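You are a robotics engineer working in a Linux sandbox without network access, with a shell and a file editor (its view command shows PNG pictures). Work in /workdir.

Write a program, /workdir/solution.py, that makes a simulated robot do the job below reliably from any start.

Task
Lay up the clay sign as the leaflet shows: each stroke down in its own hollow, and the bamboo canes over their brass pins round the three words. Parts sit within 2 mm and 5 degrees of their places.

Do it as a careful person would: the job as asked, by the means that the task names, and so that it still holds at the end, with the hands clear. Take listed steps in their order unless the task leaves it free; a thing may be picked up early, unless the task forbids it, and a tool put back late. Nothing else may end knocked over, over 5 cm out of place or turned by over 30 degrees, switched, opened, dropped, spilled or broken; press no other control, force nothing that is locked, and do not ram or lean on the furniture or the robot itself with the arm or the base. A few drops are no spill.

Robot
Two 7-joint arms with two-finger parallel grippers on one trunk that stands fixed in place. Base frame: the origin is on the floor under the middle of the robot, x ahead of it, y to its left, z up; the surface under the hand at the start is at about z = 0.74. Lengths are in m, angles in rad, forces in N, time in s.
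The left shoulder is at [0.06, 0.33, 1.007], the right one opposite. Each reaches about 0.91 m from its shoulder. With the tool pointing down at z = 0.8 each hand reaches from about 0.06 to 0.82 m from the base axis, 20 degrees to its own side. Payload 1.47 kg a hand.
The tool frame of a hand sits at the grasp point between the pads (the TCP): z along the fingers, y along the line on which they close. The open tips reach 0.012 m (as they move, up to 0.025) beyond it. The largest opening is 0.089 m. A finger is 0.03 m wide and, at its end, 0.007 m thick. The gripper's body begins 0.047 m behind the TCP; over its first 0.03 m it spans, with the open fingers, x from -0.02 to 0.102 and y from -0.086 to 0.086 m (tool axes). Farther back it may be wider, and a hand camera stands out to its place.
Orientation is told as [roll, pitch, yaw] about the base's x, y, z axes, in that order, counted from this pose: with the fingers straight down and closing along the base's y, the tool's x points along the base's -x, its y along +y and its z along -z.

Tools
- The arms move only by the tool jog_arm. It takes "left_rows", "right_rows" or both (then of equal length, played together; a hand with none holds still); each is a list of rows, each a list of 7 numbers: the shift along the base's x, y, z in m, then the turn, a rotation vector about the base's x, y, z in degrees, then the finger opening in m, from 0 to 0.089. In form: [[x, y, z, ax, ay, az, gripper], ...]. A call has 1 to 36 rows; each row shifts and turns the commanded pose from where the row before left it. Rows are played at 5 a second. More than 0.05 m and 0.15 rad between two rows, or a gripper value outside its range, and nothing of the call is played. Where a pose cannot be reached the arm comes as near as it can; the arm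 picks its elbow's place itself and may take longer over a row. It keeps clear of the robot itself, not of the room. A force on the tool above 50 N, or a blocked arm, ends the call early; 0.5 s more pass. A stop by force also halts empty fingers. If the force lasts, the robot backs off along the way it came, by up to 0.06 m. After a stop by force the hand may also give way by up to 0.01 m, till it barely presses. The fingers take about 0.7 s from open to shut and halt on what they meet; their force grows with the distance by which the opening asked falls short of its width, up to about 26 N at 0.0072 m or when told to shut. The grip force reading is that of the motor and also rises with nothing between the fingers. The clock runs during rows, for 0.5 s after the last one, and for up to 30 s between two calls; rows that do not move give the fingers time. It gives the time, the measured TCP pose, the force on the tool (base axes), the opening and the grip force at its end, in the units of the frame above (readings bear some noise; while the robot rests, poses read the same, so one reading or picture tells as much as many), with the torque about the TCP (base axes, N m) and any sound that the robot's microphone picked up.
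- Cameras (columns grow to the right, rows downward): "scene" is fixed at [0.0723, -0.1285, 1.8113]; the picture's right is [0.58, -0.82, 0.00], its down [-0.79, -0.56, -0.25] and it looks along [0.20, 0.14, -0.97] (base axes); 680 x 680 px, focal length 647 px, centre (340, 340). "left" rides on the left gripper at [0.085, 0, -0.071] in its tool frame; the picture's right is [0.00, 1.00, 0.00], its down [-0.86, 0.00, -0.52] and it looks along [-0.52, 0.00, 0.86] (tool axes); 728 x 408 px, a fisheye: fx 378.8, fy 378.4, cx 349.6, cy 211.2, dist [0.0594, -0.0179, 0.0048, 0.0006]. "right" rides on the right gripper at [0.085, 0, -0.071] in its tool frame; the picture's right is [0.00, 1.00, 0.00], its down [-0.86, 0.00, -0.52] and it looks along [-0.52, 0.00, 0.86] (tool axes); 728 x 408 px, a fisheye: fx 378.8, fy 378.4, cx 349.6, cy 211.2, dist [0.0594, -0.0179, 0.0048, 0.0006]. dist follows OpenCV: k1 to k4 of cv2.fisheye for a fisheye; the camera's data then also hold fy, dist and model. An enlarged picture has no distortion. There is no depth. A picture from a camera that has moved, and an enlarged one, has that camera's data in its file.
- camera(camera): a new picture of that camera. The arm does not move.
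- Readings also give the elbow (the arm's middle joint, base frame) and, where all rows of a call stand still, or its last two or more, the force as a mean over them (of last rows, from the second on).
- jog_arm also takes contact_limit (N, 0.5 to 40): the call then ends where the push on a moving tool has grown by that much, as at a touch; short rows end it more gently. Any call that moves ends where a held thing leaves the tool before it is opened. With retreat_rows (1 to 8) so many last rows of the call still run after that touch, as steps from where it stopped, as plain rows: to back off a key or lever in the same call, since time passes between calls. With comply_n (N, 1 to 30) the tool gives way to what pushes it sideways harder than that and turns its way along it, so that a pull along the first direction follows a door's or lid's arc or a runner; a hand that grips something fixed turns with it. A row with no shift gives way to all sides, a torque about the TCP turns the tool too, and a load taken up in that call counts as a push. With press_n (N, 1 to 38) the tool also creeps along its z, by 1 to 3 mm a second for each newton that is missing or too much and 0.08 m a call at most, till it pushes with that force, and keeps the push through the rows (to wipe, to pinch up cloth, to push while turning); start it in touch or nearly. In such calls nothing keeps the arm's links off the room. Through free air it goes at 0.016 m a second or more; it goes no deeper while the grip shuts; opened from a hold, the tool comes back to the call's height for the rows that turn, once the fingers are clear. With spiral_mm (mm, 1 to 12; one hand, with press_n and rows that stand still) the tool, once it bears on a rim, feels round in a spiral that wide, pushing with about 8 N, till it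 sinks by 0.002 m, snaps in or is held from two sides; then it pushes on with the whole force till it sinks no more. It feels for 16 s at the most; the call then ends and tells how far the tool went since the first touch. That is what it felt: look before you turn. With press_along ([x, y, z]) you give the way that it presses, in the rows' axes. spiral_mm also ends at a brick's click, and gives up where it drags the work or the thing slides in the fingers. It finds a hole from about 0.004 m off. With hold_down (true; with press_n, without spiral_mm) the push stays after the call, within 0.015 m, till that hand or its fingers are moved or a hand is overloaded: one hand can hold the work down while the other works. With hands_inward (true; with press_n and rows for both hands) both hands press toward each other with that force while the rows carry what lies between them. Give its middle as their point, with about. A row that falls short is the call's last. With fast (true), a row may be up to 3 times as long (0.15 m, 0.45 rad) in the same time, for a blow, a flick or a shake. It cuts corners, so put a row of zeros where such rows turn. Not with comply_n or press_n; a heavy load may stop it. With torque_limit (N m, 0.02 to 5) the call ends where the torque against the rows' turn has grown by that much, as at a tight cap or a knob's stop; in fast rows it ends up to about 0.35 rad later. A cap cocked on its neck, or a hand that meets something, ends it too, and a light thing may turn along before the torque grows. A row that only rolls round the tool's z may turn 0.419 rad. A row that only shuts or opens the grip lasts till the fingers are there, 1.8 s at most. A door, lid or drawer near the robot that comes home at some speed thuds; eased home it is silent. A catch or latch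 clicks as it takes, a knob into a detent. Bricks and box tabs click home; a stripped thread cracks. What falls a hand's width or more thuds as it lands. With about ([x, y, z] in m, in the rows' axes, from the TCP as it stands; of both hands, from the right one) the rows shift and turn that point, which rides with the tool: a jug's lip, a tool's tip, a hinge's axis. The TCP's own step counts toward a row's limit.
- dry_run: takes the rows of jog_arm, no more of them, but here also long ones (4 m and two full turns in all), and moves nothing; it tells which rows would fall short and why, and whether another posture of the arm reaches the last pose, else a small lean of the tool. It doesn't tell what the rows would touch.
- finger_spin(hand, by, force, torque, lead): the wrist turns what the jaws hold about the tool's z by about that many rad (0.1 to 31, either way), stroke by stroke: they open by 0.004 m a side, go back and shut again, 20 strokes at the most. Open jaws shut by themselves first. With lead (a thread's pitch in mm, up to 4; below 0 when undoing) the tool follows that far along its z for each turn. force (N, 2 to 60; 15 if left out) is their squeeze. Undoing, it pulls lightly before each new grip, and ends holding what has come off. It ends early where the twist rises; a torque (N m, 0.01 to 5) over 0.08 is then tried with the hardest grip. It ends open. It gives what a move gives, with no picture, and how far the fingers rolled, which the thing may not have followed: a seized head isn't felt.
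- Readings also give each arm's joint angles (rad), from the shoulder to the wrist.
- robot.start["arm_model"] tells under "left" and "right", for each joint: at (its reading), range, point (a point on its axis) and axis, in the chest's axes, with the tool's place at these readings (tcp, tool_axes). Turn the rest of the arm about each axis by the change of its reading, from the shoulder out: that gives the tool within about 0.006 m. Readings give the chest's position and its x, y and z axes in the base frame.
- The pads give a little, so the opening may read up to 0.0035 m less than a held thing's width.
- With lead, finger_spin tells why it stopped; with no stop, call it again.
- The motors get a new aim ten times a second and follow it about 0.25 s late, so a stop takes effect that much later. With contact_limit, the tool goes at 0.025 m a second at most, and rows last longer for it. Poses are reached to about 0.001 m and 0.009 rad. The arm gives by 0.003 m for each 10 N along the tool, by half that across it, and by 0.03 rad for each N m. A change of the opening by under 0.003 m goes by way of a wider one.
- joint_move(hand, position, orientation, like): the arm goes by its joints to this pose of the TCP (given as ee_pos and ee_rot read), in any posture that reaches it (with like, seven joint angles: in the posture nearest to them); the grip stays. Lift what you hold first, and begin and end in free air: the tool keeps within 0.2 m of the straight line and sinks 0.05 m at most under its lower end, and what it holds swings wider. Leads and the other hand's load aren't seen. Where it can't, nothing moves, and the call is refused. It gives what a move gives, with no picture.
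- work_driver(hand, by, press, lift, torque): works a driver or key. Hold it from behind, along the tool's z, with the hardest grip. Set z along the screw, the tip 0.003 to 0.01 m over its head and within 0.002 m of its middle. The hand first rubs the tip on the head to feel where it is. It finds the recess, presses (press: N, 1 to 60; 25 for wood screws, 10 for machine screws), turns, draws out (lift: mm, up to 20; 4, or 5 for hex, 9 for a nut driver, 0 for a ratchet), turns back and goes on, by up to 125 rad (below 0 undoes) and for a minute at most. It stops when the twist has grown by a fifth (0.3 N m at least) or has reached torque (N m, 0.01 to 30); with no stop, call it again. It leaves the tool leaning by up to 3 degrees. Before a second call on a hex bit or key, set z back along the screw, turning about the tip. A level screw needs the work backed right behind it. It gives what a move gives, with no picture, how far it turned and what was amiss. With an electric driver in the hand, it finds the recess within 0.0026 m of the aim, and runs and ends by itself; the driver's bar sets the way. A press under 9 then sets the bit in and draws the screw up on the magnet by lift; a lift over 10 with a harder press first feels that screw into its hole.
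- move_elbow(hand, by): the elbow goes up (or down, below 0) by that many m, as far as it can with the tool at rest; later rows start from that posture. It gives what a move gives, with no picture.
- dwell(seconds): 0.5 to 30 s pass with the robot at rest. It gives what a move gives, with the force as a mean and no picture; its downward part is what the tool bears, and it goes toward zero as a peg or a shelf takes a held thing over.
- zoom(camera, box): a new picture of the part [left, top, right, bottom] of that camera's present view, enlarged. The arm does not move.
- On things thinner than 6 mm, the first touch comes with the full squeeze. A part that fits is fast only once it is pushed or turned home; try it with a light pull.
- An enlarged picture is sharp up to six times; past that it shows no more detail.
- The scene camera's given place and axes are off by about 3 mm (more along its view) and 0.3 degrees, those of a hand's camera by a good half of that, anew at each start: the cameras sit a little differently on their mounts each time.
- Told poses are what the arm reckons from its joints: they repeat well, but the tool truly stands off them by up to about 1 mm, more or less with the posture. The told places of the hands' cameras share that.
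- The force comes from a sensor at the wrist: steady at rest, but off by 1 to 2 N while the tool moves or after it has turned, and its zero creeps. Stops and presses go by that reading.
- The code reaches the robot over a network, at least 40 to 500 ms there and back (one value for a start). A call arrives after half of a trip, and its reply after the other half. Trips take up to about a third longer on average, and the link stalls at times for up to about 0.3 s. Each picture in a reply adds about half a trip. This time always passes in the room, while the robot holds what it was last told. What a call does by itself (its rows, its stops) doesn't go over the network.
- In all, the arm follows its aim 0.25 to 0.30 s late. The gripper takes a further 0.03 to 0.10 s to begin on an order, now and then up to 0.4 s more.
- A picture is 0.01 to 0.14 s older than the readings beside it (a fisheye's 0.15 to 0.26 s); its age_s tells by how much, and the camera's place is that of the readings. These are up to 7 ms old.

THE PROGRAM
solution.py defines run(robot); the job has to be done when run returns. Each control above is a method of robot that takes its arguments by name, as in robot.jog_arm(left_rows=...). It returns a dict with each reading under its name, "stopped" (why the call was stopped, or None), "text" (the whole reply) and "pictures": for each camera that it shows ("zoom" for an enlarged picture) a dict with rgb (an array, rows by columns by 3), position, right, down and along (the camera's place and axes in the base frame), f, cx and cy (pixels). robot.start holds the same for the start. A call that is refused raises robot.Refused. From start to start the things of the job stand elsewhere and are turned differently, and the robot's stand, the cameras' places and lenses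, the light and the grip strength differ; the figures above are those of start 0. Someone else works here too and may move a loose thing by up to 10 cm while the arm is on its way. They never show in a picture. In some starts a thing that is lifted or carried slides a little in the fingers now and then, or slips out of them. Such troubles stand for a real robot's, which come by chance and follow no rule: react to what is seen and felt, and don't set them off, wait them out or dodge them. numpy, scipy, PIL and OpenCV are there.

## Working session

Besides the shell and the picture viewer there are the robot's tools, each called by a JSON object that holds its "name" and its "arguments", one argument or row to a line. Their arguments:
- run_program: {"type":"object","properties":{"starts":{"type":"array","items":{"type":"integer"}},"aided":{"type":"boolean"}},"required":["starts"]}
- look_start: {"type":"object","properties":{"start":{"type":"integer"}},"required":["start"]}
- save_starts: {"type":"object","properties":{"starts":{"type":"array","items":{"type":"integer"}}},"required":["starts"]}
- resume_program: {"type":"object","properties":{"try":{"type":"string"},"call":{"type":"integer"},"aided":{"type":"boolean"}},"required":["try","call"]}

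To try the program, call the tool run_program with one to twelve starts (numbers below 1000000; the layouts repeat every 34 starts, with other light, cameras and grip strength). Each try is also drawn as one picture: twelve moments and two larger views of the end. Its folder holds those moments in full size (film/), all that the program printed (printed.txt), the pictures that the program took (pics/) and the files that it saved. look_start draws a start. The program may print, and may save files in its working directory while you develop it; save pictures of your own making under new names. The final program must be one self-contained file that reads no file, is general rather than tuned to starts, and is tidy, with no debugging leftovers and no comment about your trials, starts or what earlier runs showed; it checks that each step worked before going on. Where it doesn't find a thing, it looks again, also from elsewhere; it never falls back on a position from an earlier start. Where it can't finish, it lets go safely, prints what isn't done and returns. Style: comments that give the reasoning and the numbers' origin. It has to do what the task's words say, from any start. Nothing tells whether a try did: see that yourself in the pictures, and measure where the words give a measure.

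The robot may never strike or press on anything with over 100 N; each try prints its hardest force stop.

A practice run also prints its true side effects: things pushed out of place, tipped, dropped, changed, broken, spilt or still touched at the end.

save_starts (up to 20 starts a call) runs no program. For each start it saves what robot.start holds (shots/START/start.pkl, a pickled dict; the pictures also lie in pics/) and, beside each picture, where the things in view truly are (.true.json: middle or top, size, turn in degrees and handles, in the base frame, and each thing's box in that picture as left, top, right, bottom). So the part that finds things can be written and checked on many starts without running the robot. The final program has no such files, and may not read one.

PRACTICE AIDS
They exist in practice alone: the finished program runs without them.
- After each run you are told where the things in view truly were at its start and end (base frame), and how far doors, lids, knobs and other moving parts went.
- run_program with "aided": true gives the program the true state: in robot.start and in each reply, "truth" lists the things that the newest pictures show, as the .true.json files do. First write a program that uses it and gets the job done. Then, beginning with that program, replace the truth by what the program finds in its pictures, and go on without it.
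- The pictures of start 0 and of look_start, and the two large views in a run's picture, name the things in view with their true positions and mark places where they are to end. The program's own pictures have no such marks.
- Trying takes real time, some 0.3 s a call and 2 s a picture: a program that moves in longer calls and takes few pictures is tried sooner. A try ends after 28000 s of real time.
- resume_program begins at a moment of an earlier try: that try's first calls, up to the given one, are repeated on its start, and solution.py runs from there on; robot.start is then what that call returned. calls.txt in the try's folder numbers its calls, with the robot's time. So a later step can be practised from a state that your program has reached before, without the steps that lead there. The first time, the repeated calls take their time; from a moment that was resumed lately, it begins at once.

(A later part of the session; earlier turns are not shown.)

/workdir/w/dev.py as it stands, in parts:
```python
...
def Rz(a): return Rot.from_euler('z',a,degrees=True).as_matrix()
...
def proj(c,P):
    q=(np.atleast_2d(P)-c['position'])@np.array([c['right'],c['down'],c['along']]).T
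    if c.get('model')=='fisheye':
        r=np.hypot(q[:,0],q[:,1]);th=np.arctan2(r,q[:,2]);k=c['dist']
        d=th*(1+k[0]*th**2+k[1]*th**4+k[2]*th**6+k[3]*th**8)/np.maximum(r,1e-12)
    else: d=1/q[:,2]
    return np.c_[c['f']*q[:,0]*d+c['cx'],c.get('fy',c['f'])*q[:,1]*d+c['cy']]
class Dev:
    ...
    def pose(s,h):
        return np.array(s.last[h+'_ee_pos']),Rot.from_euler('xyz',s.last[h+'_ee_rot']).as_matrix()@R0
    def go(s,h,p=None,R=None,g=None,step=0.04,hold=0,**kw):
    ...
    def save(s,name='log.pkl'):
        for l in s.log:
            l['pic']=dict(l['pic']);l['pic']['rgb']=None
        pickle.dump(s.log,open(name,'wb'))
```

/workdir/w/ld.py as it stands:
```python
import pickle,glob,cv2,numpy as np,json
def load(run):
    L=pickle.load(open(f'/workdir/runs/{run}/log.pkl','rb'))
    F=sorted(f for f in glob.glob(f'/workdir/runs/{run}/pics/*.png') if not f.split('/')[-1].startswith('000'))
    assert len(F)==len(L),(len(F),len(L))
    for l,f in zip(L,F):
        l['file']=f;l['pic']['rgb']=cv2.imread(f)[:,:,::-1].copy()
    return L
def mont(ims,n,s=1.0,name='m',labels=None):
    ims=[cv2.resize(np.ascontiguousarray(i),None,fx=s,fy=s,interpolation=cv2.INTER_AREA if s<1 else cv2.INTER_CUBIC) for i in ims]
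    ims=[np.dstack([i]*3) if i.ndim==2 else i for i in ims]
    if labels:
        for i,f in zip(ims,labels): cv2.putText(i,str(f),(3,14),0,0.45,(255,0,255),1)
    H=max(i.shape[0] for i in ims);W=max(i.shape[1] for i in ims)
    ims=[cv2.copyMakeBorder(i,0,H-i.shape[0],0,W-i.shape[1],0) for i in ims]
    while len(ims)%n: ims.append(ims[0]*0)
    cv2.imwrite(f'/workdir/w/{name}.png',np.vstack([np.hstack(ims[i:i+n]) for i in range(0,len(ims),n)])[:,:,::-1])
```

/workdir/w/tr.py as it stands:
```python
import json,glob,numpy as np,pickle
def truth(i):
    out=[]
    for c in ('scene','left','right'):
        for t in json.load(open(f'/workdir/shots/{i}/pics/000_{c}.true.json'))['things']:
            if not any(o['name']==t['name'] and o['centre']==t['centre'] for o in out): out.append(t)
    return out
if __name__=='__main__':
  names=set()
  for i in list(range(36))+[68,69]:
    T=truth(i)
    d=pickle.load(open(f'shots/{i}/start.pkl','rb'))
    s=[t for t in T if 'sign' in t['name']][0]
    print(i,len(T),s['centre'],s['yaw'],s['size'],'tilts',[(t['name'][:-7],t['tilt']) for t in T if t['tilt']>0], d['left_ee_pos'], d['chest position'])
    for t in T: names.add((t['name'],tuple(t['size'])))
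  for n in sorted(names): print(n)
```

View /workdir/w/m.png

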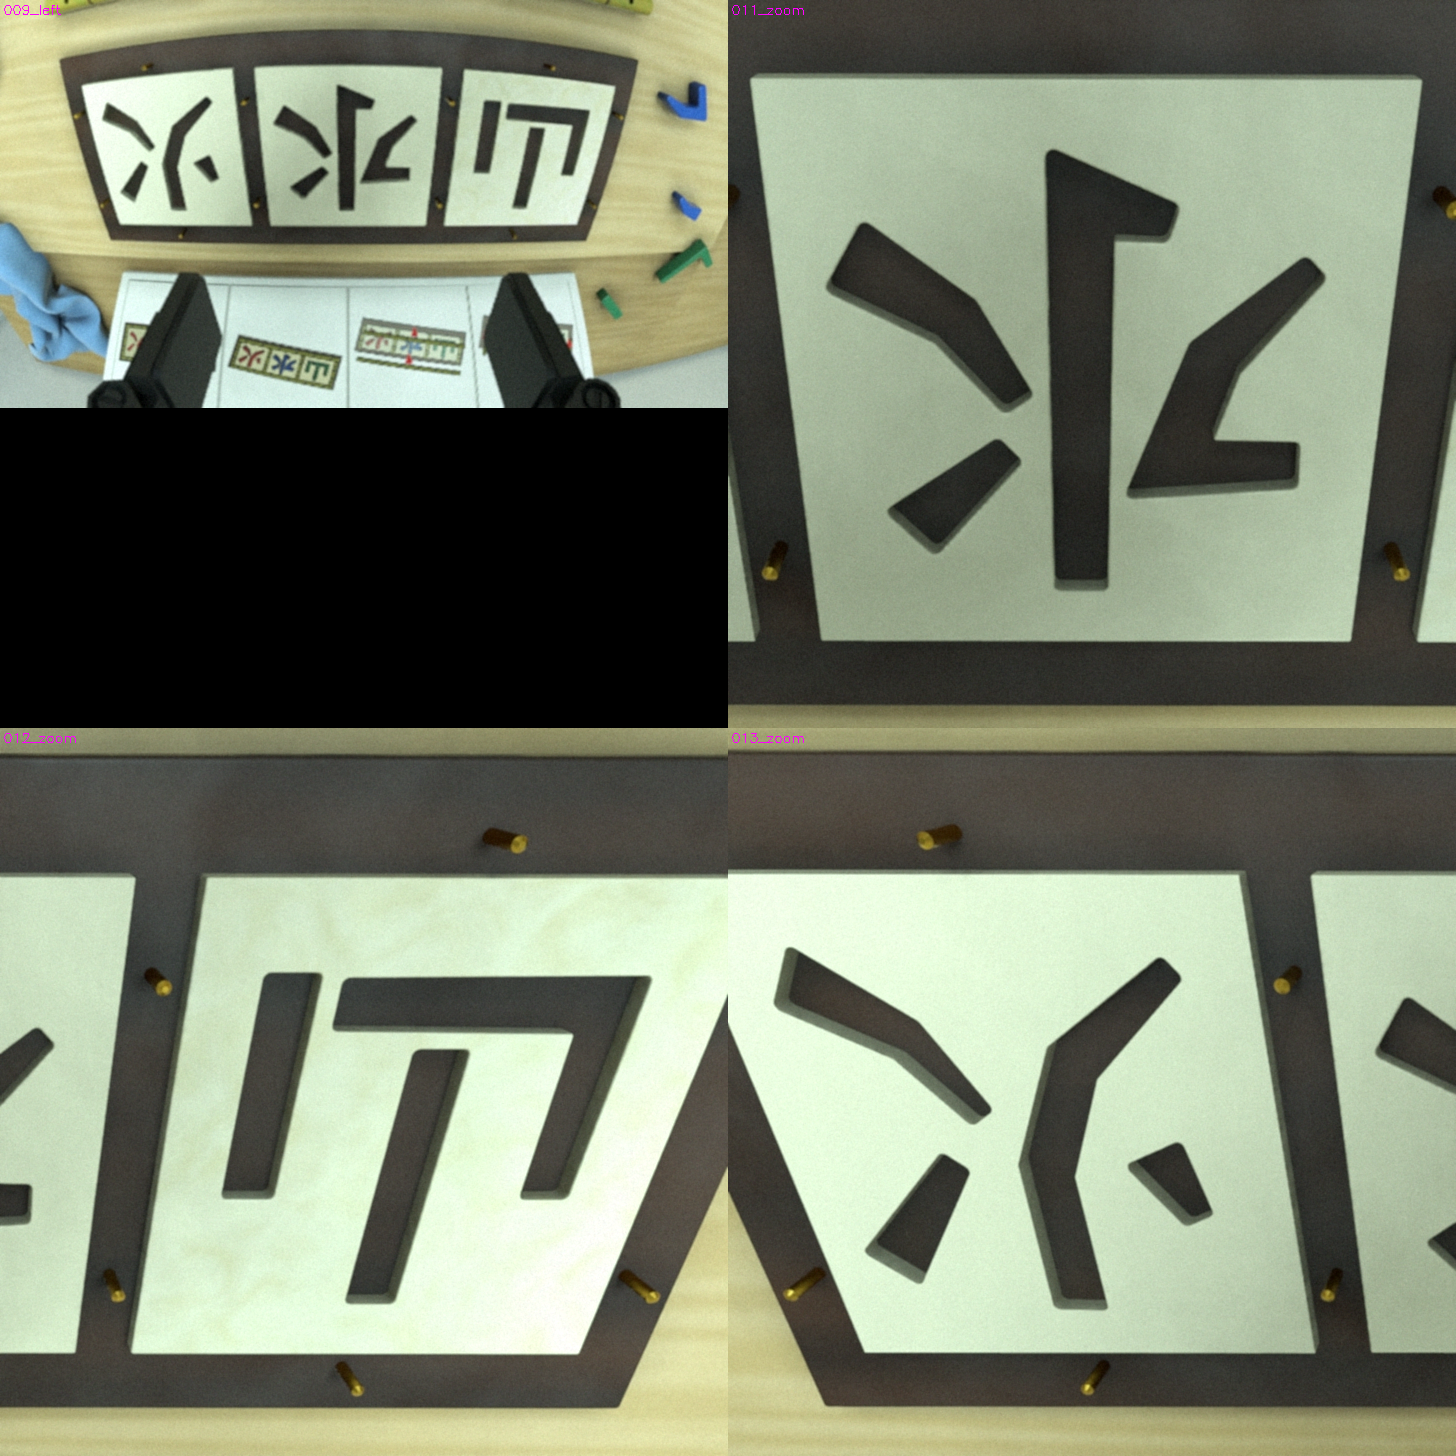

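View /workdir/w/m2.png

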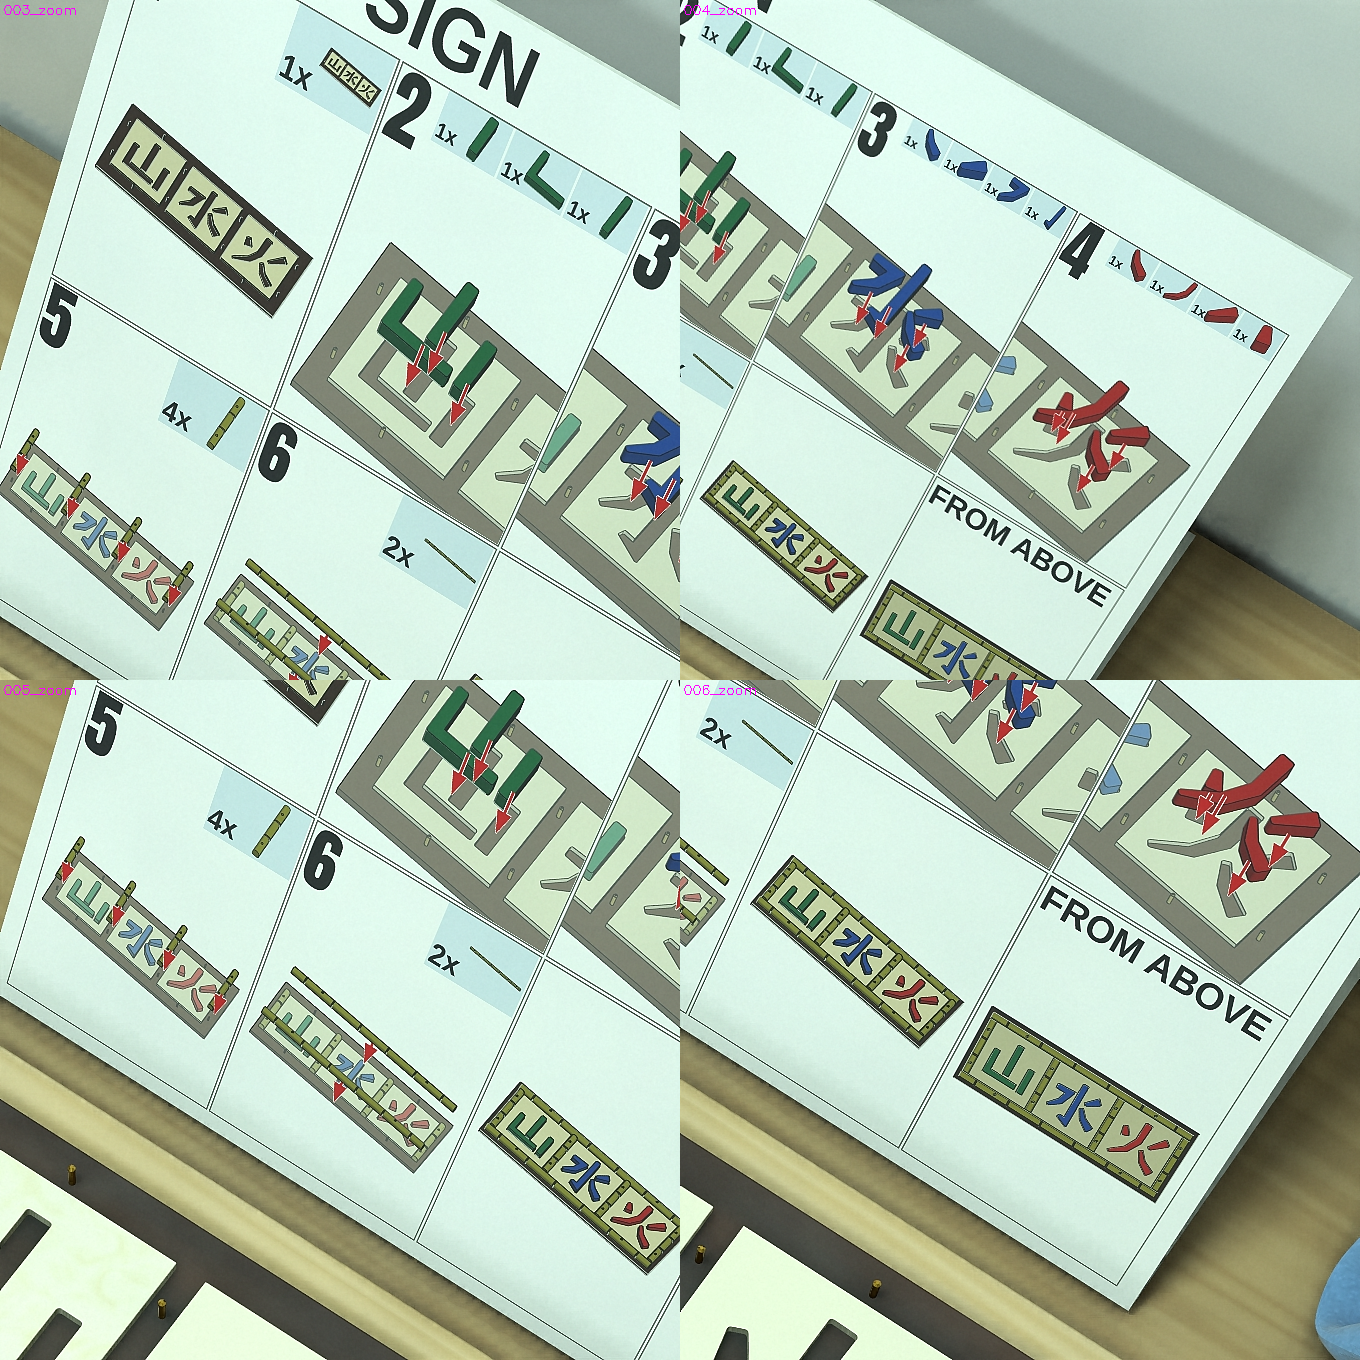

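```bash
cd /workdir/w && python3 - <<'E'
s=open('ld.py').read()
s=s.replace("""    assert len(F)==len(L),(len(F),len(L))
    for l,f in zip(L,F):
""","""    F.sort(key=lambda f:int(f.split('/')[-1].split('_')[0]));it=iter(F)
    for l in L:
        for f in it:
            j=json.load(open(f[:-3]+'json'))
            if np.allclose(j['position'],l['pic']['position'],atol=1e-6) and j['cx']==l['pic']['cx'] and j['age_s']==l['pic']['age_s']: break
""")
open('ld.py','w').write(s)
E
python3 -c "
from ld import *
L=load('004_start15')
print([(i,l['tag'][:12]) for i,l in enumerate(L) if 'dist' not in l['pic']])
Z=[l for l in L if 'dist' not in l['pic'] and ('stroke' in l['tag'] or 'cane' in l['tag'] or 'long'==l['tag'])]
mont([l['pic']['rgb'] for l in Z],7,0.38)
Z=[l for l in L if 'finger' in l['tag']]
mont([l['pic']['rgb'] for l in Z[4:]],4,0.5,'m2')
"
```

```text
[(1, 'tile-1'), (2, 'tile0'), (3, 'tile1'), (5, 'tile-1'), (6, 'tile0'), (7, 'tile1'), (9, 'tile-1'), (10, 'tile0'), (11, 'tile1'), (13, 'tile-1'), (14, 'tile0'), (15, 'tile1'), (17, 'tile-1'), (18, 'tile0'), (19, 'tile1'), (21, 'tile-1'), (23, 'tile0'), (25, 'tile1'), (27, 'fingerz'), (29, 'fingerz'), (31, 'fingerz'), (33, 'fingerz'), (35, 'fingerz'), (37, 'fingerz'), (39, 'long straigh'), (41, 'long straigh'), (43, 'angled green'), (45, 'angled green'), (47, 'short straig'), (49, 'short straig'), (51, 'angled blue '), (53, 'angled blue '), (55, 'curved blue '), (57, 'curved blue '), (59, 'short red st'), (61, 'short red st'), (63, 'short bamboo'), (65, 'short bamboo'), (67, 'short bamboo'), (69, 'short bamboo'), (71, 'long'), (73, 'long'), (75, 'long'), (77, 'long'), (79, 'long'), (81, 'hooked blue '), (83, 'hooked blue '), (85, 'short blue s'), (87, 'short blue s'), (89, 'drop red str'), (91, 'drop red str'), (93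, 'long curved '), (95, 'long curved '), (97, 'curved red s'), (99, 'curved red s'), (101, 'short bamboo'), (103, 'short bamboo'), (105, 'short bamboo'), (107, 'short bamboo')]
```

View /workdir/w/m.png

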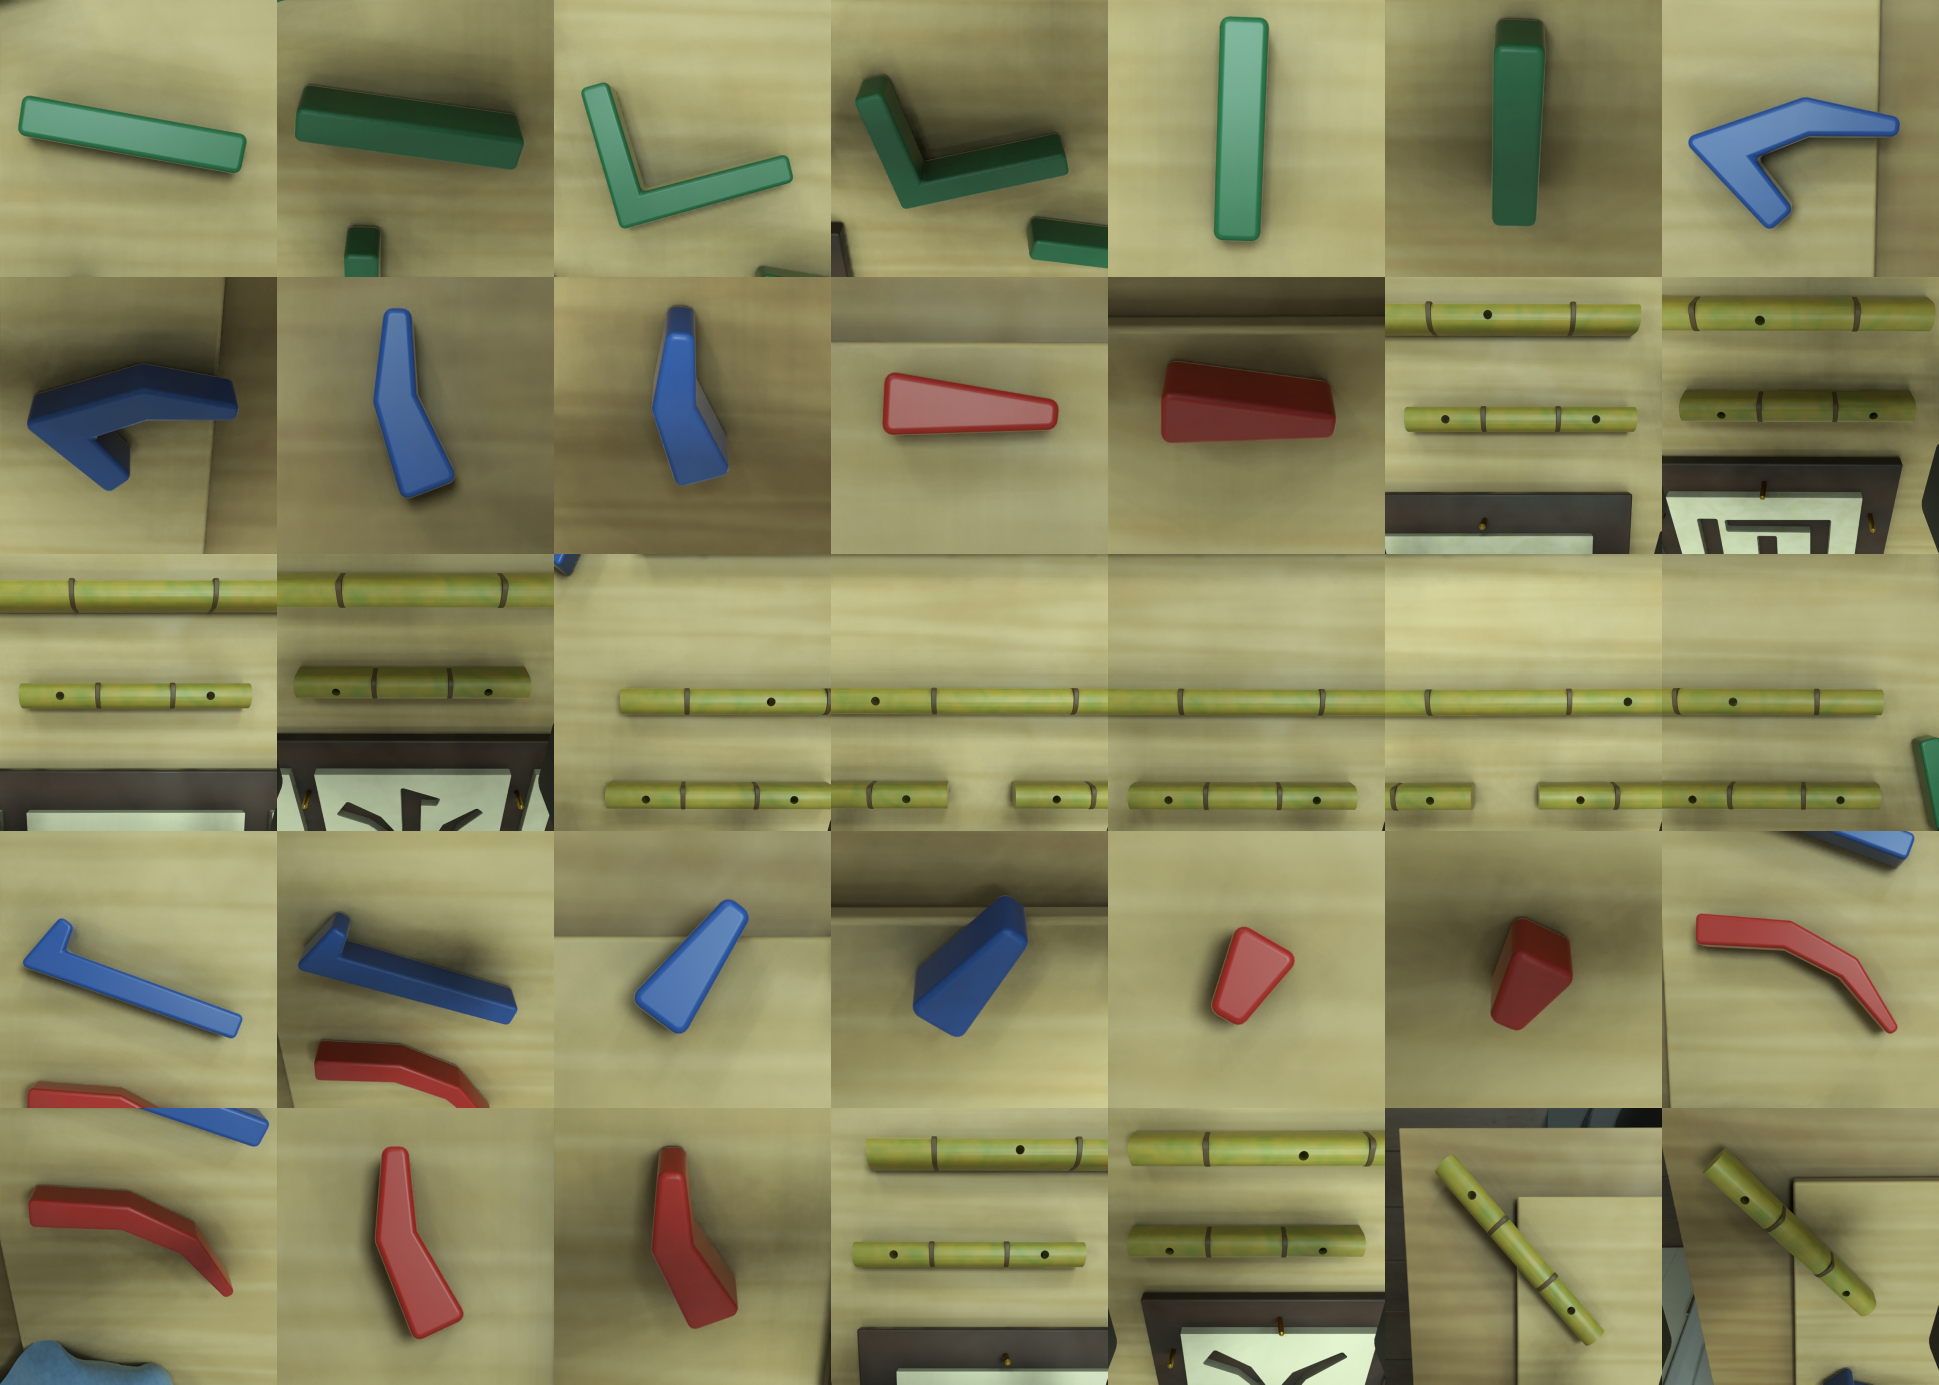

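View /workdir/w/m2.png

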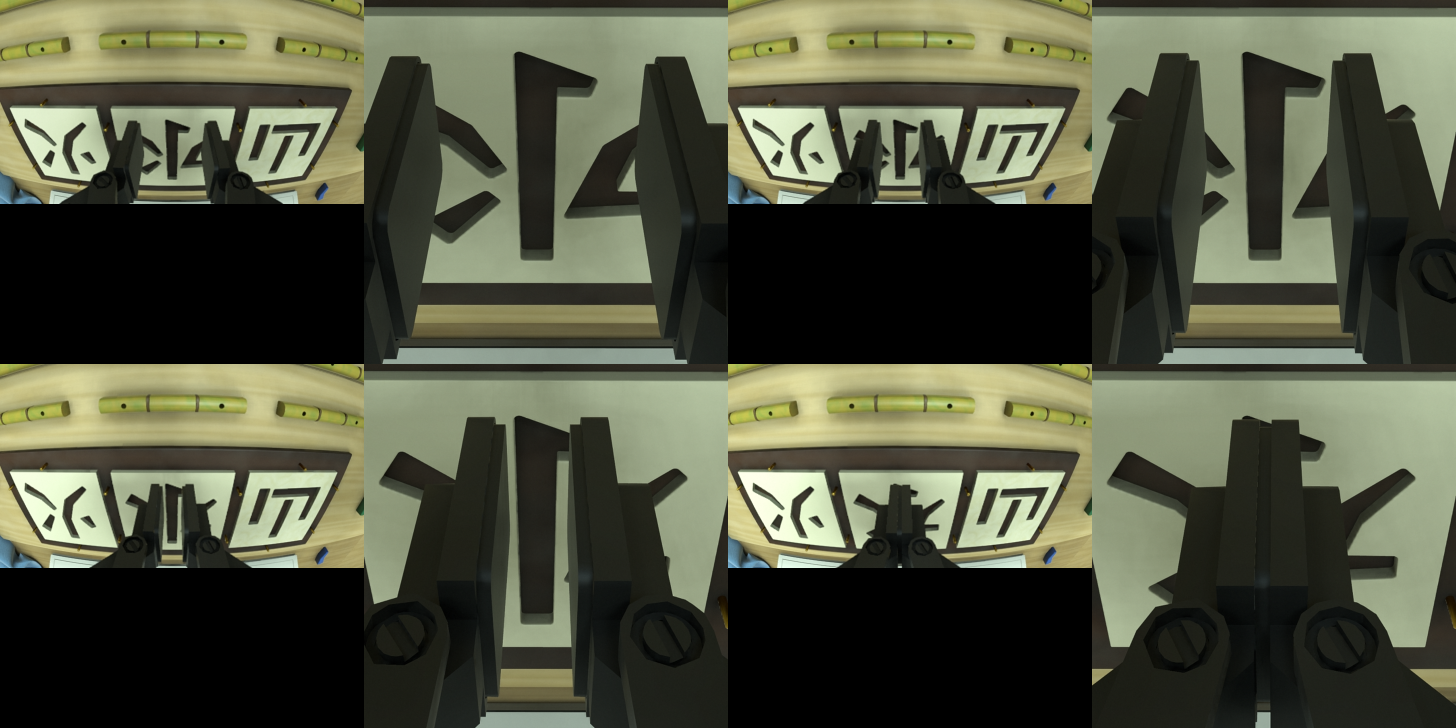

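```bash
cd /workdir/w && cat > g1.py <<'E'
from ld import *
from dev import *
from scipy.ndimage import map_coordinates, gaussian_filter1d
from scipy.optimize import least_squares
L=load('004_start15')
def cam(c,d):
    A=np.array([c['right'],c['down'],c['along']]).T
    u,_,v=np.linalg.svd(A);A=u@v
    B=A@Rot.from_rotvec(d[3:]).as_matrix()
    e=dict(c);e['position']=c['position']+A@d[:3];e['right'],e['down'],e['along']=B.T
    e['cx']-=0.5;e['cy']-=0.5
    return e
def edges(g,u,n,w):
    t=np.arange(-w,w+.01,0.5)
    X=u[:,None]+n[:,None]*t[None,:,None]
    p=map_coordinates(g,[X[...,1],X[...,0]],order=1,mode='nearest')
    d=-gaussian_filter1d(p,2,axis=1,order=1)
    k=np.clip(d.argmax(1),1,len(t)-2);i=np.arange(len(u))
    a,b,c=d[i,k-1],d[i,k],d[i,k+1]
    o=t[k]+0.25*(a-c)/np.minimum(a-2*b+c,-1e-9)
    ok=(b>4)&(X.min((1,2))>0)&(X[...,0].max(1)<g.shape[1]-1)&(X[...,1].max(1)<g.shape[0]-1)&(abs(o)<w)
    return u+n*o[:,None],ok
# sign frame: X along length (-y base), Y = +x base
def tilepts(size,pitch):
    P=[];N=[]
    for k in(-1,0,1):
        for n in([1,0],[0,1],[-1,0],[0,-1]):
            n=np.array(n);t=np.array([-n[1],n[0]])
            for s in np.linspace(-.9,.9,15):
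                P.append([*(np.array([k*pitch,0])+size/2*(n+s*t)),0]);N.append([*n,0])
    return np.array(P),np.array(N,float)
def W(s,P): return P@(Rot.from_rotvec(s[3:]).as_matrix()@Rz(-90)).T+s[:3]
if __name__=='__main__':
  Z=[l['pic'] for l in L if l['tag'].startswith('tile')]
  x=np.r_[np.zeros(6),0.475,0.11,0.758,0,0,0,0.11,0.124]
  for w in(30,15,6,4):
    obs=[];P,N=tilepts(*x[12:])
    for c in Z:
        e=cam(c,x[:6]);u=proj(e,W(x[6:12],P));t=proj(e,W(x[6:12],P+1e-4*np.cross([0,0,1],N)))-u;o=proj(e,W(x[6:12],P+1e-4*N))-u
        n=np.c_[t[:,1],-t[:,0]];n/=np.linalg.norm(n,axis=1)[:,None];n*=np.sign((n*o).sum(1))[:,None]
        q,ok=edges(c['rgb'].mean(2),u,n,w);obs.append((c,q,n,ok))
    def res(x,each=False):
        P,N=tilepts(*x[12:])
        r=[((proj(cam(c,x[:6]),W(x[6:12],P))-q)*n).sum(1)[ok] for c,q,n,ok in obs]
        return r if each else np.concatenate(r)
    x=least_squares(res,x,loss='cauchy',f_scale=w/5,x_scale=1e-3).x
    print(np.round(x*1000,2),np.round([np.median(abs(r)) for r in res(x,True)],2))
  np.save('x.npy',x)
  ims=[]
  for k,i in((-1,25),(0,23),(1,21)):
    c,q,n,ok=obs[[id(z) for z in Z].index(id(L[i]['pic']))]
    P,N=tilepts(.11,.124)
    s=least_squares(lambda s:np.r_[((proj(cam(c,x[:6]),W(s,P))-q)*n).sum(1)[ok],(s-x[6:12])[3:]*1e3],x[6:12],loss='cauchy',x_scale=1e-3)
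    print(np.round(s.x*1000,2),np.median(abs(s.fun)));s=s.x
    g=(np.arange(1400)-699.5)*1e-4;X,Y=np.meshgrid(g+k*.124,-g)
    u=proj(cam(c,x[:6]),W(s,np.c_[X.ravel(),Y.ravel(),0*X.ravel()])).reshape(1400,1400,2).astype('f')
    ims.append(cv2.remap(c['rgb'],u,None,cv2.INTER_CUBIC))
  np.save('tiles.npy',ims);mont(ims,3,0.45)
E
python3 g1.py
```

```text
[ 1.1300e+00  1.9900e+00  2.8000e-01 -2.3000e+00 -3.7000e-01 -9.5000e-01
  4.7484e+02  1.0963e+02  7.5933e+02 -2.5900e+00  7.9000e-01 -1.5000e-01
  1.1190e+02  1.2591e+02] [0.29 0.33 0.41 0.3  0.41 0.33 0.23 0.24 0.4  0.2  0.31 0.23 0.49 0.44
 0.48 0.5  0.43 0.32]
[ 1.1400e+00  1.9600e+00  2.6000e-01 -2.4600e+00 -4.1000e-01 -8.7000e-01
  4.7484e+02  1.0963e+02  7.5936e+02 -2.6300e+00  9.5000e-01 -1.8000e-01
  1.1191e+02  1.2591e+02] [0.24 0.34 0.4  0.33 0.39 0.31 0.19 0.26 0.41 0.59 0.3  0.21 0.49 0.49
 0.36 0.51 0.46 0.3 ]
[ 1.1300e+00  1.9200e+00  2.3000e-01 -2.6500e+00 -3.3000e-01 -8.8000e-01
  4.7484e+02  1.0962e+02  7.5940e+02 -2.5500e+00  8.5000e-01 -1.6000e-01
  1.1190e+02  1.2591e+02] [0.23 0.29 0.39 0.3  0.35 0.29 0.18 0.27 0.43 0.64 0.29 0.21 0.53 0.47
 0.36 0.45 0.47 0.31]
[ 1.1100e+00  1.8900e+00  1.8000e-01 -2.8500e+00 -2.4000e-01 -9.4000e-01
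  4.7484e+02  1.0962e+02  7.5944e+02 -2.4500e+00  7.8000e-01 -1.4000e-01
  1.1189e+02  1.2590e+02] [0.21 0.22 0.37 0.25 0.32 0.25 0.18 0.3  0.43 0.69 0.28 0.19 0.58 0.45
 0.35 0.4  0.48 0.32]
[ 4.7491e+02  1.1163e+02  7.6214e+02 -2.2600e+00  6.9000e-01  2.0000e-02] 0.14372265498639641
[ 4.7484e+02  1.0976e+02  7.6199e+02 -2.4400e+00  7.1000e-01 -2.2000e-01] 0.10851210666959242
[ 4.7498e+02  1.0787e+02  7.6221e+02 -2.5500e+00  8.3000e-01 -5.1000e-01] 0.09981601204277256
```

View /workdir/w/m.png

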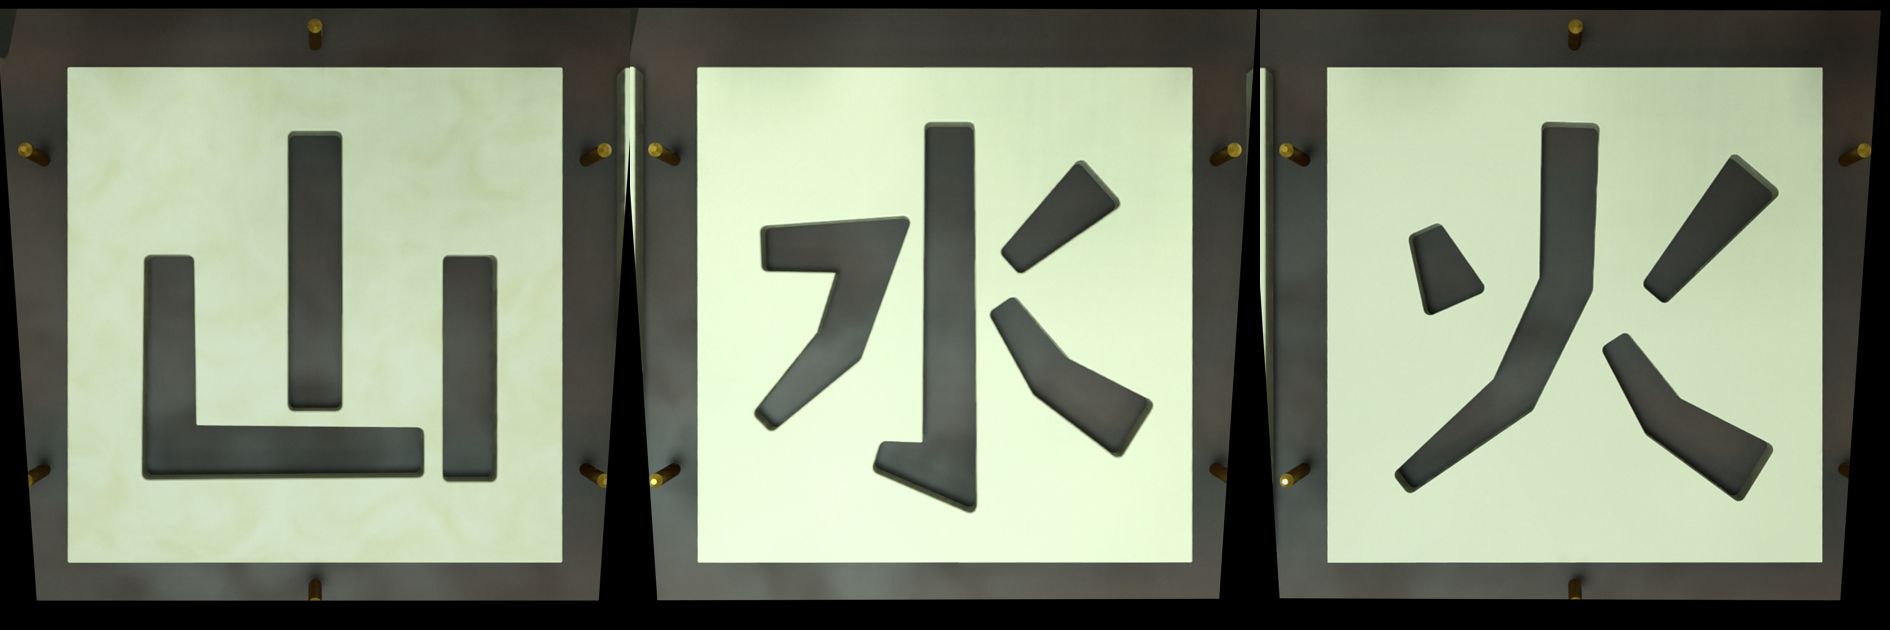

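```bash
cd /workdir/w && sed -i 's/tilepts(.11,.124)/tilepts(.112,.126)/; s/k\*.124/k*.126/; s/0.11,0.124\]/0.112,0.126]/; s/P,N=tilepts(\*x\[12:\])/P,N=tilepts(.112,.126)/g' g1.py && python3 g1.py | tail -5 && cat > g2.py <<'E'
from g1 import *
np.set_printoptions(suppress=True,linewidth=200)
T=np.load('tiles.npy')
def fitpoly(g,cnt,eps,sgn=1):
    V=cv2.approxPolyDP(cnt,eps,True)[:,0].astype(float)
    # merge near vertices
    out=[]
    for v in V:
        if out and np.linalg.norm(v-out[-1])<25: out[-1]=(out[-1]+v)/2
        else: out.append(v)
    if np.linalg.norm(out[0]-out[-1])<25: out[0]=(out[0]+out.pop())/2
    V=np.array(out)
    if cv2.contourArea(V.astype('f'),True)>0: V=V[::-1]
    for w in(14,5):
        Ls=[]
        for a,b in zip(V,np.roll(V,-1,0)):
            l=np.linalg.norm(b-a);t=(b-a)/l;n=np.array([t[1],-t[0]])
            u=a+np.linspace(16,l-16,30)[:,None]*t
            q,ok=edges(g,u,np.tile(sgn*n,(30,1)),w);q=q[ok]
            vx,vy,x0,y0=cv2.fitLine(q.astype('f'),cv2.DIST_HUBER,0,.01,.01)[:,0];m=np.array([vy,-vx]);Ls.append((m,m@[x0,y0],np.std(q@m)))
        V=np.array([np.linalg.solve([Ls[i-1][0],Ls[i][0]],[Ls[i-1][1],Ls[i][1]]) for i in range(len(Ls))])
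    return V,max(l[2] for l in Ls)
H=[]
for k,t in enumerate(T):
    g=t.mean(2);m=(g<150).astype('u1');m[:170]=0;m[-170:]=0;m[:,:170]=0;m[:,-170:]=0
    for c in cv2.findContours(m,cv2.RETR_EXTERNAL,cv2.CHAIN_APPROX_NONE)[0]:
        V,e=fitpoly(g,c,10);V=(V-699.5)*[.1,-.1]
        print(k,np.round(V,2).tolist(),'size',np.round(np.ptp(V,axis=0),2),round(e,2));H.append((k,V))
pickle.dump(H,open('hollows.pkl','wb'))
E
python3 g2.py; python3 -c "
from ld import *
L=load('004_start15')
mont([L[i]['pic']['rgb'][100:600,100:600] for i in (89,91,87)]+[L[107]['pic']['rgb'][50:550,50:550]],4,0.9)"
```

```text
  1.1200e+02  1.2600e+02] [0.22 0.25 0.36 0.26 0.33 0.22 0.23 0.33 0.38 0.51 0.29 0.19 0.45 0.4
 0.32 0.98 0.48 0.23]
[ 4.7488e+02  1.0965e+02  7.5940e+02 -2.5000e+00  5.4000e-01 -1.7000e-01] 0.14042562511685558
[ 4.7482e+02  1.0981e+02  7.5922e+02 -2.4300e+00  4.8000e-01  4.0000e-02] 0.09453924338471408
[ 4.7494e+02  1.0984e+02  7.5945e+02 -2.5500e+00  6.9000e-01 -2.9000e-01] 0.06312278261851723
0 [[41.2, 13.48], [28.89, 13.55], [28.87, -37.69], [41.17, -37.69]] size [12.33 51.24] 0.29
0 [[-38.65, 13.65], [-39.16, -37.25], [24.68, -36.72], [24.67, -25.44], [-26.86, -24.95], [-27.35, 13.67]] size [63.84 50.92] 0.22
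0 [[-6.13, 41.65], [-6.13, -21.71], [6.18, -21.75], [6.16, 41.65]] size [12.31 63.4 ] 0.39
1 [[9.79, 0.49], [19.97, -17.94], [39.55, -32.75], [47.68, -19.88], [28.31, -10.03], [15.68, 4.56]] size [37.89 37.31] 0.46
1 [[-7.15, 22.57], [-41.8, 20.17], [-41.41, 9.92], [-24.67, 9.6], [-28.96, -3.99], [-43.61, -22.28], [-39.29, -26.66], [-19.02, -10.04]] size [36.46 49.23] 0.48
1 [[30.76, 35.79], [12.26, 14.22], [16.97, 9.01], [40.35, 25.11]] size [28.09 26.78] 0.29
1 [[-4.06, 43.64], [-4.52, 42.53], [-5.05, -28.87], [-14.5, -28.47], [-16.64, -35.3], [7.24, -45.54], [6.71, 43.64]] size [23.88 89.18] 0.78
2 [[5.76, -7.46], [16.02, -27.12], [37.47, -42.79], [45.52, -29.83], [23.94, -18.9], [11.65, -3.64]] size [39.76 39.15] 0.21
2 [[-30.6, 21.11], [-37.86, 17.9], [-33.82, -0.64], [-19.68, 5.53]] size [18.18 21.75] 0.12
2 [[35.96, 37.0], [14.99, 6.83], [20.33, 2.25], [46.84, 27.76]] size [31.86 34.75] 0.09
2 [[5.64, 43.4], [-7.49, 43.77], [-8.04, 8.3], [-18.44, -14.46], [-41.31, -36.03], [-37.53, -40.77], [-9.52, -21.65], [4.07, 5.47]] size [46.95 84.54] 0.46
```

View /workdir/w/m.png

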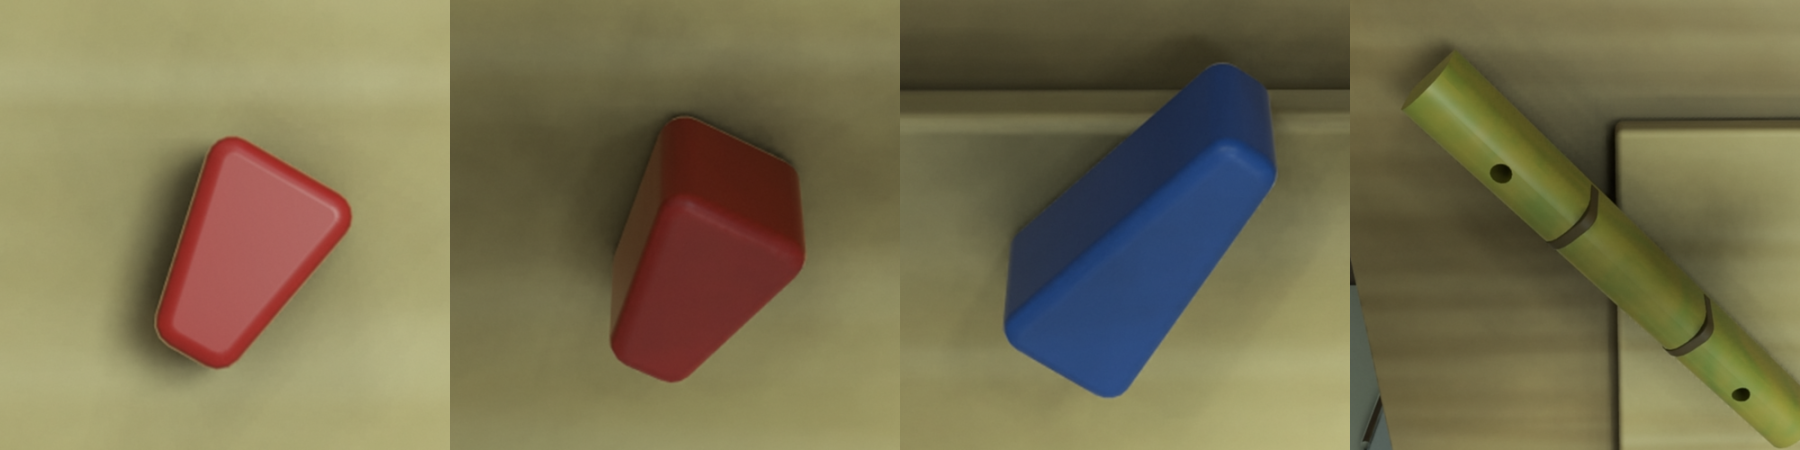

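```bash
cd /workdir && cat > w/e2.py <<'E'
def run(robot):
    np.set_printoptions(suppress=True,linewidth=200,precision=2)
    D=Dev(robot);h='left'
    D.go('right',[0.35,-0.35,1.05])
    cp,cR=D.pose(h)
    def jog(rows,tag,**kw):
        nonlocal cp,cR
        for r in rows: cp=cp+np.array(r[:3])/1000;cR=Rot.from_rotvec(r[3:6],degrees=True).as_matrix()@cR
        t=D.last['time']
        D.last=robot.jog_arm(left_rows=[[*(np.array(r[:3])/1000),*r[3:],0.02] for r in rows],**kw)
        p,R=D.pose(h);s=f"{tag:12s} {(p-cp)*1000} {Rot.from_matrix(R@cR.T).as_rotvec()*1000}"
        D.last=robot.dwell(seconds=0.5);p,R=D.pose(h)
        print(s,'|',(p-cp)*1000,Rot.from_matrix(R@cR.T).as_rotvec()*1000,round(D.last['time']-t,1))
    d=(np.array([0.5,0.15,0.85])-cp)*100
    jog([[*d,0,0,8]]*10,'big')
    for i in range(6): jog([[0.25,0,0,0,0,0]],'x.25')
    for i in range(6): jog([[0,0,0,0,0,0.1]],'yaw.1')
    for i in range(4): jog([[0,0,-1,0,0,0]],'z1')
    for i in range(3): jog([[0,0,-2,0,0,0]],'z2')
    for i in range(3): jog([[0,0,4,0,0,0]],'z4')
    for i in range(3): jog([[0,0,-0.5,0,0,0]]*8,'z.5x8')
    for i in range(4): jog([[0.2,0,3,0,0,0],[0,0,-3,0,0,0]],'x.2 bob')
    for i in range(4): jog([[0,-0.2,3,0,0,0.1],[0,0,-3,0,0,0]],'y.2 bob')
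    for i in range(4): jog([[0,0.2,3,0,0,-0.1],[0,0,-3,0,0,0]],'y.2 bob')
    jog([[20,0,0,0,0,8]]*5,'big');jog([[-20,0,0,0,0,-8]]*5,'big');jog([[0,20,0,0,0,0]]*5,'big');jog([[0,-20,0,0,0,0]]*5,'big')
    for i in range(3): jog([[0,0,-2,0,0,0]]*4,'contact',contact_limit=3)
    print(D.last['text'])
    print(robot.dry_run(left_rows=[[0.4,0,-0.05,0,0,0,0.05]])['text'])
    print(robot.dry_run(left_rows=[[0,0,0,0,0,170,0.05]]*2)['text'])
    print(robot.dry_run(left_rows=[[-0.15,-0.5,0.2,0,0,0,0.05]])['text'])
E
cat w/dev.py w/e2.py > solution.py
cd w; cat > g3.py <<'E'
from ld import *
from dev import *
from tr import truth
ims=[]
ids=[0,1,10,18,14,12,9,24,20]
for i in ids:
    d=pickle.load(open(f'../shots/{i}/start.pkl','rb'));s=truth(i)[0]['centre']
    X,Y=np.meshgrid(np.arange(0.45,-0.35,-0.002),np.arange(0.75,-0.55,-0.002),indexing='ij')
    c=d['pictures']['scene']
    u=proj(c,np.c_[X.ravel()+s[0],Y.ravel()+s[1],0.743+0*X.ravel()]).reshape(*X.shape,2).astype('f')
    im=cv2.remap(c['rgb'],u,None,1);im[25::50,::3]=255;im[::3,25::50]=255;ims.append(im)
mont(ims,3,labels=ids)
for i in range(36):
    d=pickle.load(open(f'../shots/{i}/start.pkl','rb'))['pictures'];c=d['scene'];l=d['left']
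    if i%3==0: print(i,c['position'],c['f'],l['f'],l['fy'],l['cx'],l['cy'],l['rgb'].shape,l['dist'],l['along'],d['right']['f'])
E
python3 g3.py
```

```text
0 [ 0.0723 -0.1285  1.8113] 646.8 378.8 378.4 349.6 211.2 (408, 728, 3) [ 0.0594 -0.0179  0.0048  0.0006] [ 5.161e-01  4.000e-04 -8.565e-01] 378.8
3 [-0.0135  0.9372  1.1714] 817.6 378.8 378.4 349.6 211.2 (408, 728, 3) [ 0.0594 -0.0179  0.0048  0.0006] [ 5.187e-01 -7.000e-04 -8.549e-01] 378.8
6 [ 0.1612 -0.7704  1.1502] 754.2 378.8 378.4 349.6 211.2 (408, 728, 3) [ 0.0594 -0.0179  0.0048  0.0006] [ 0.5154 -0.0015 -0.8569] 378.8
9 [ 0.153  -0.2492  2.1136] 934.1 378.8 378.4 349.6 211.2 (408, 728, 3) [ 0.0594 -0.0179  0.0048  0.0006] [ 5.176e-01 -8.000e-04 -8.557e-01] 378.8
12 [ 0.0414 -0.1656  2.114 ] 879.9 378.8 378.4 349.6 211.2 (408, 728, 3) [ 0.0594 -0.0179  0.0048  0.0006] [ 5.182e-01  7.000e-04 -8.553e-01] 378.8
15 [ 0.1504 -0.0132  1.8101] 655.1 378.8 378.4 349.6 211.2 (408, 728, 3) [ 0.0594 -0.0179  0.0048  0.0006] [ 5.171e-01 -2.000e-04 -8.559e-01] 378.8
18 [-0.0409  1.3354  1.1158] 934.1 378.8 378.4 349.6 211.2 (408, 728, 3) [ 0.0594 -0.0179  0.0048  0.0006] [ 5.181e-01 -2.000e-04 -8.553e-01] 378.8
21 [ 0.1345 -0.1052  1.7987] 664.0 378.8 378.4 349.6 211.2 (408, 728, 3) [ 0.0594 -0.0179  0.0048  0.0006] [ 5.157e-01 -3.000e-04 -8.568e-01] 378.8
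24 [0.0656 0.0054 2.1306] 934.1 378.8 378.4 349.6 211.2 (408, 728, 3) [ 0.0594 -0.0179  0.0048  0.0006] [ 5.164e-01 -4.000e-04 -8.563e-01] 378.8
27 [0.3142 0.2368 1.8759] 597.7 378.8 378.4 349.6 211.2 (408, 728, 3) [ 0.0594 -0.0179  0.0048  0.0006] [ 0.5177  0.0021 -0.8555] 378.8
30 [0.097  0.2323 2.1888] 878.4 378.8 378.4 349.6 211.2 (408, 728, 3) [ 0.0594 -0.0179  0.0048  0.0006] [ 0.5169 -0.0012 -0.8561] 378.8
33 [ 0.1415 -0.1456  1.8369] 649.1 378.8 378.4 349.6 211.2 (408, 728, 3) [ 0.0594 -0.0179  0.0048  0.0006] [ 5.186e-01  8.000e-04 -8.550e-01] 378.8
```

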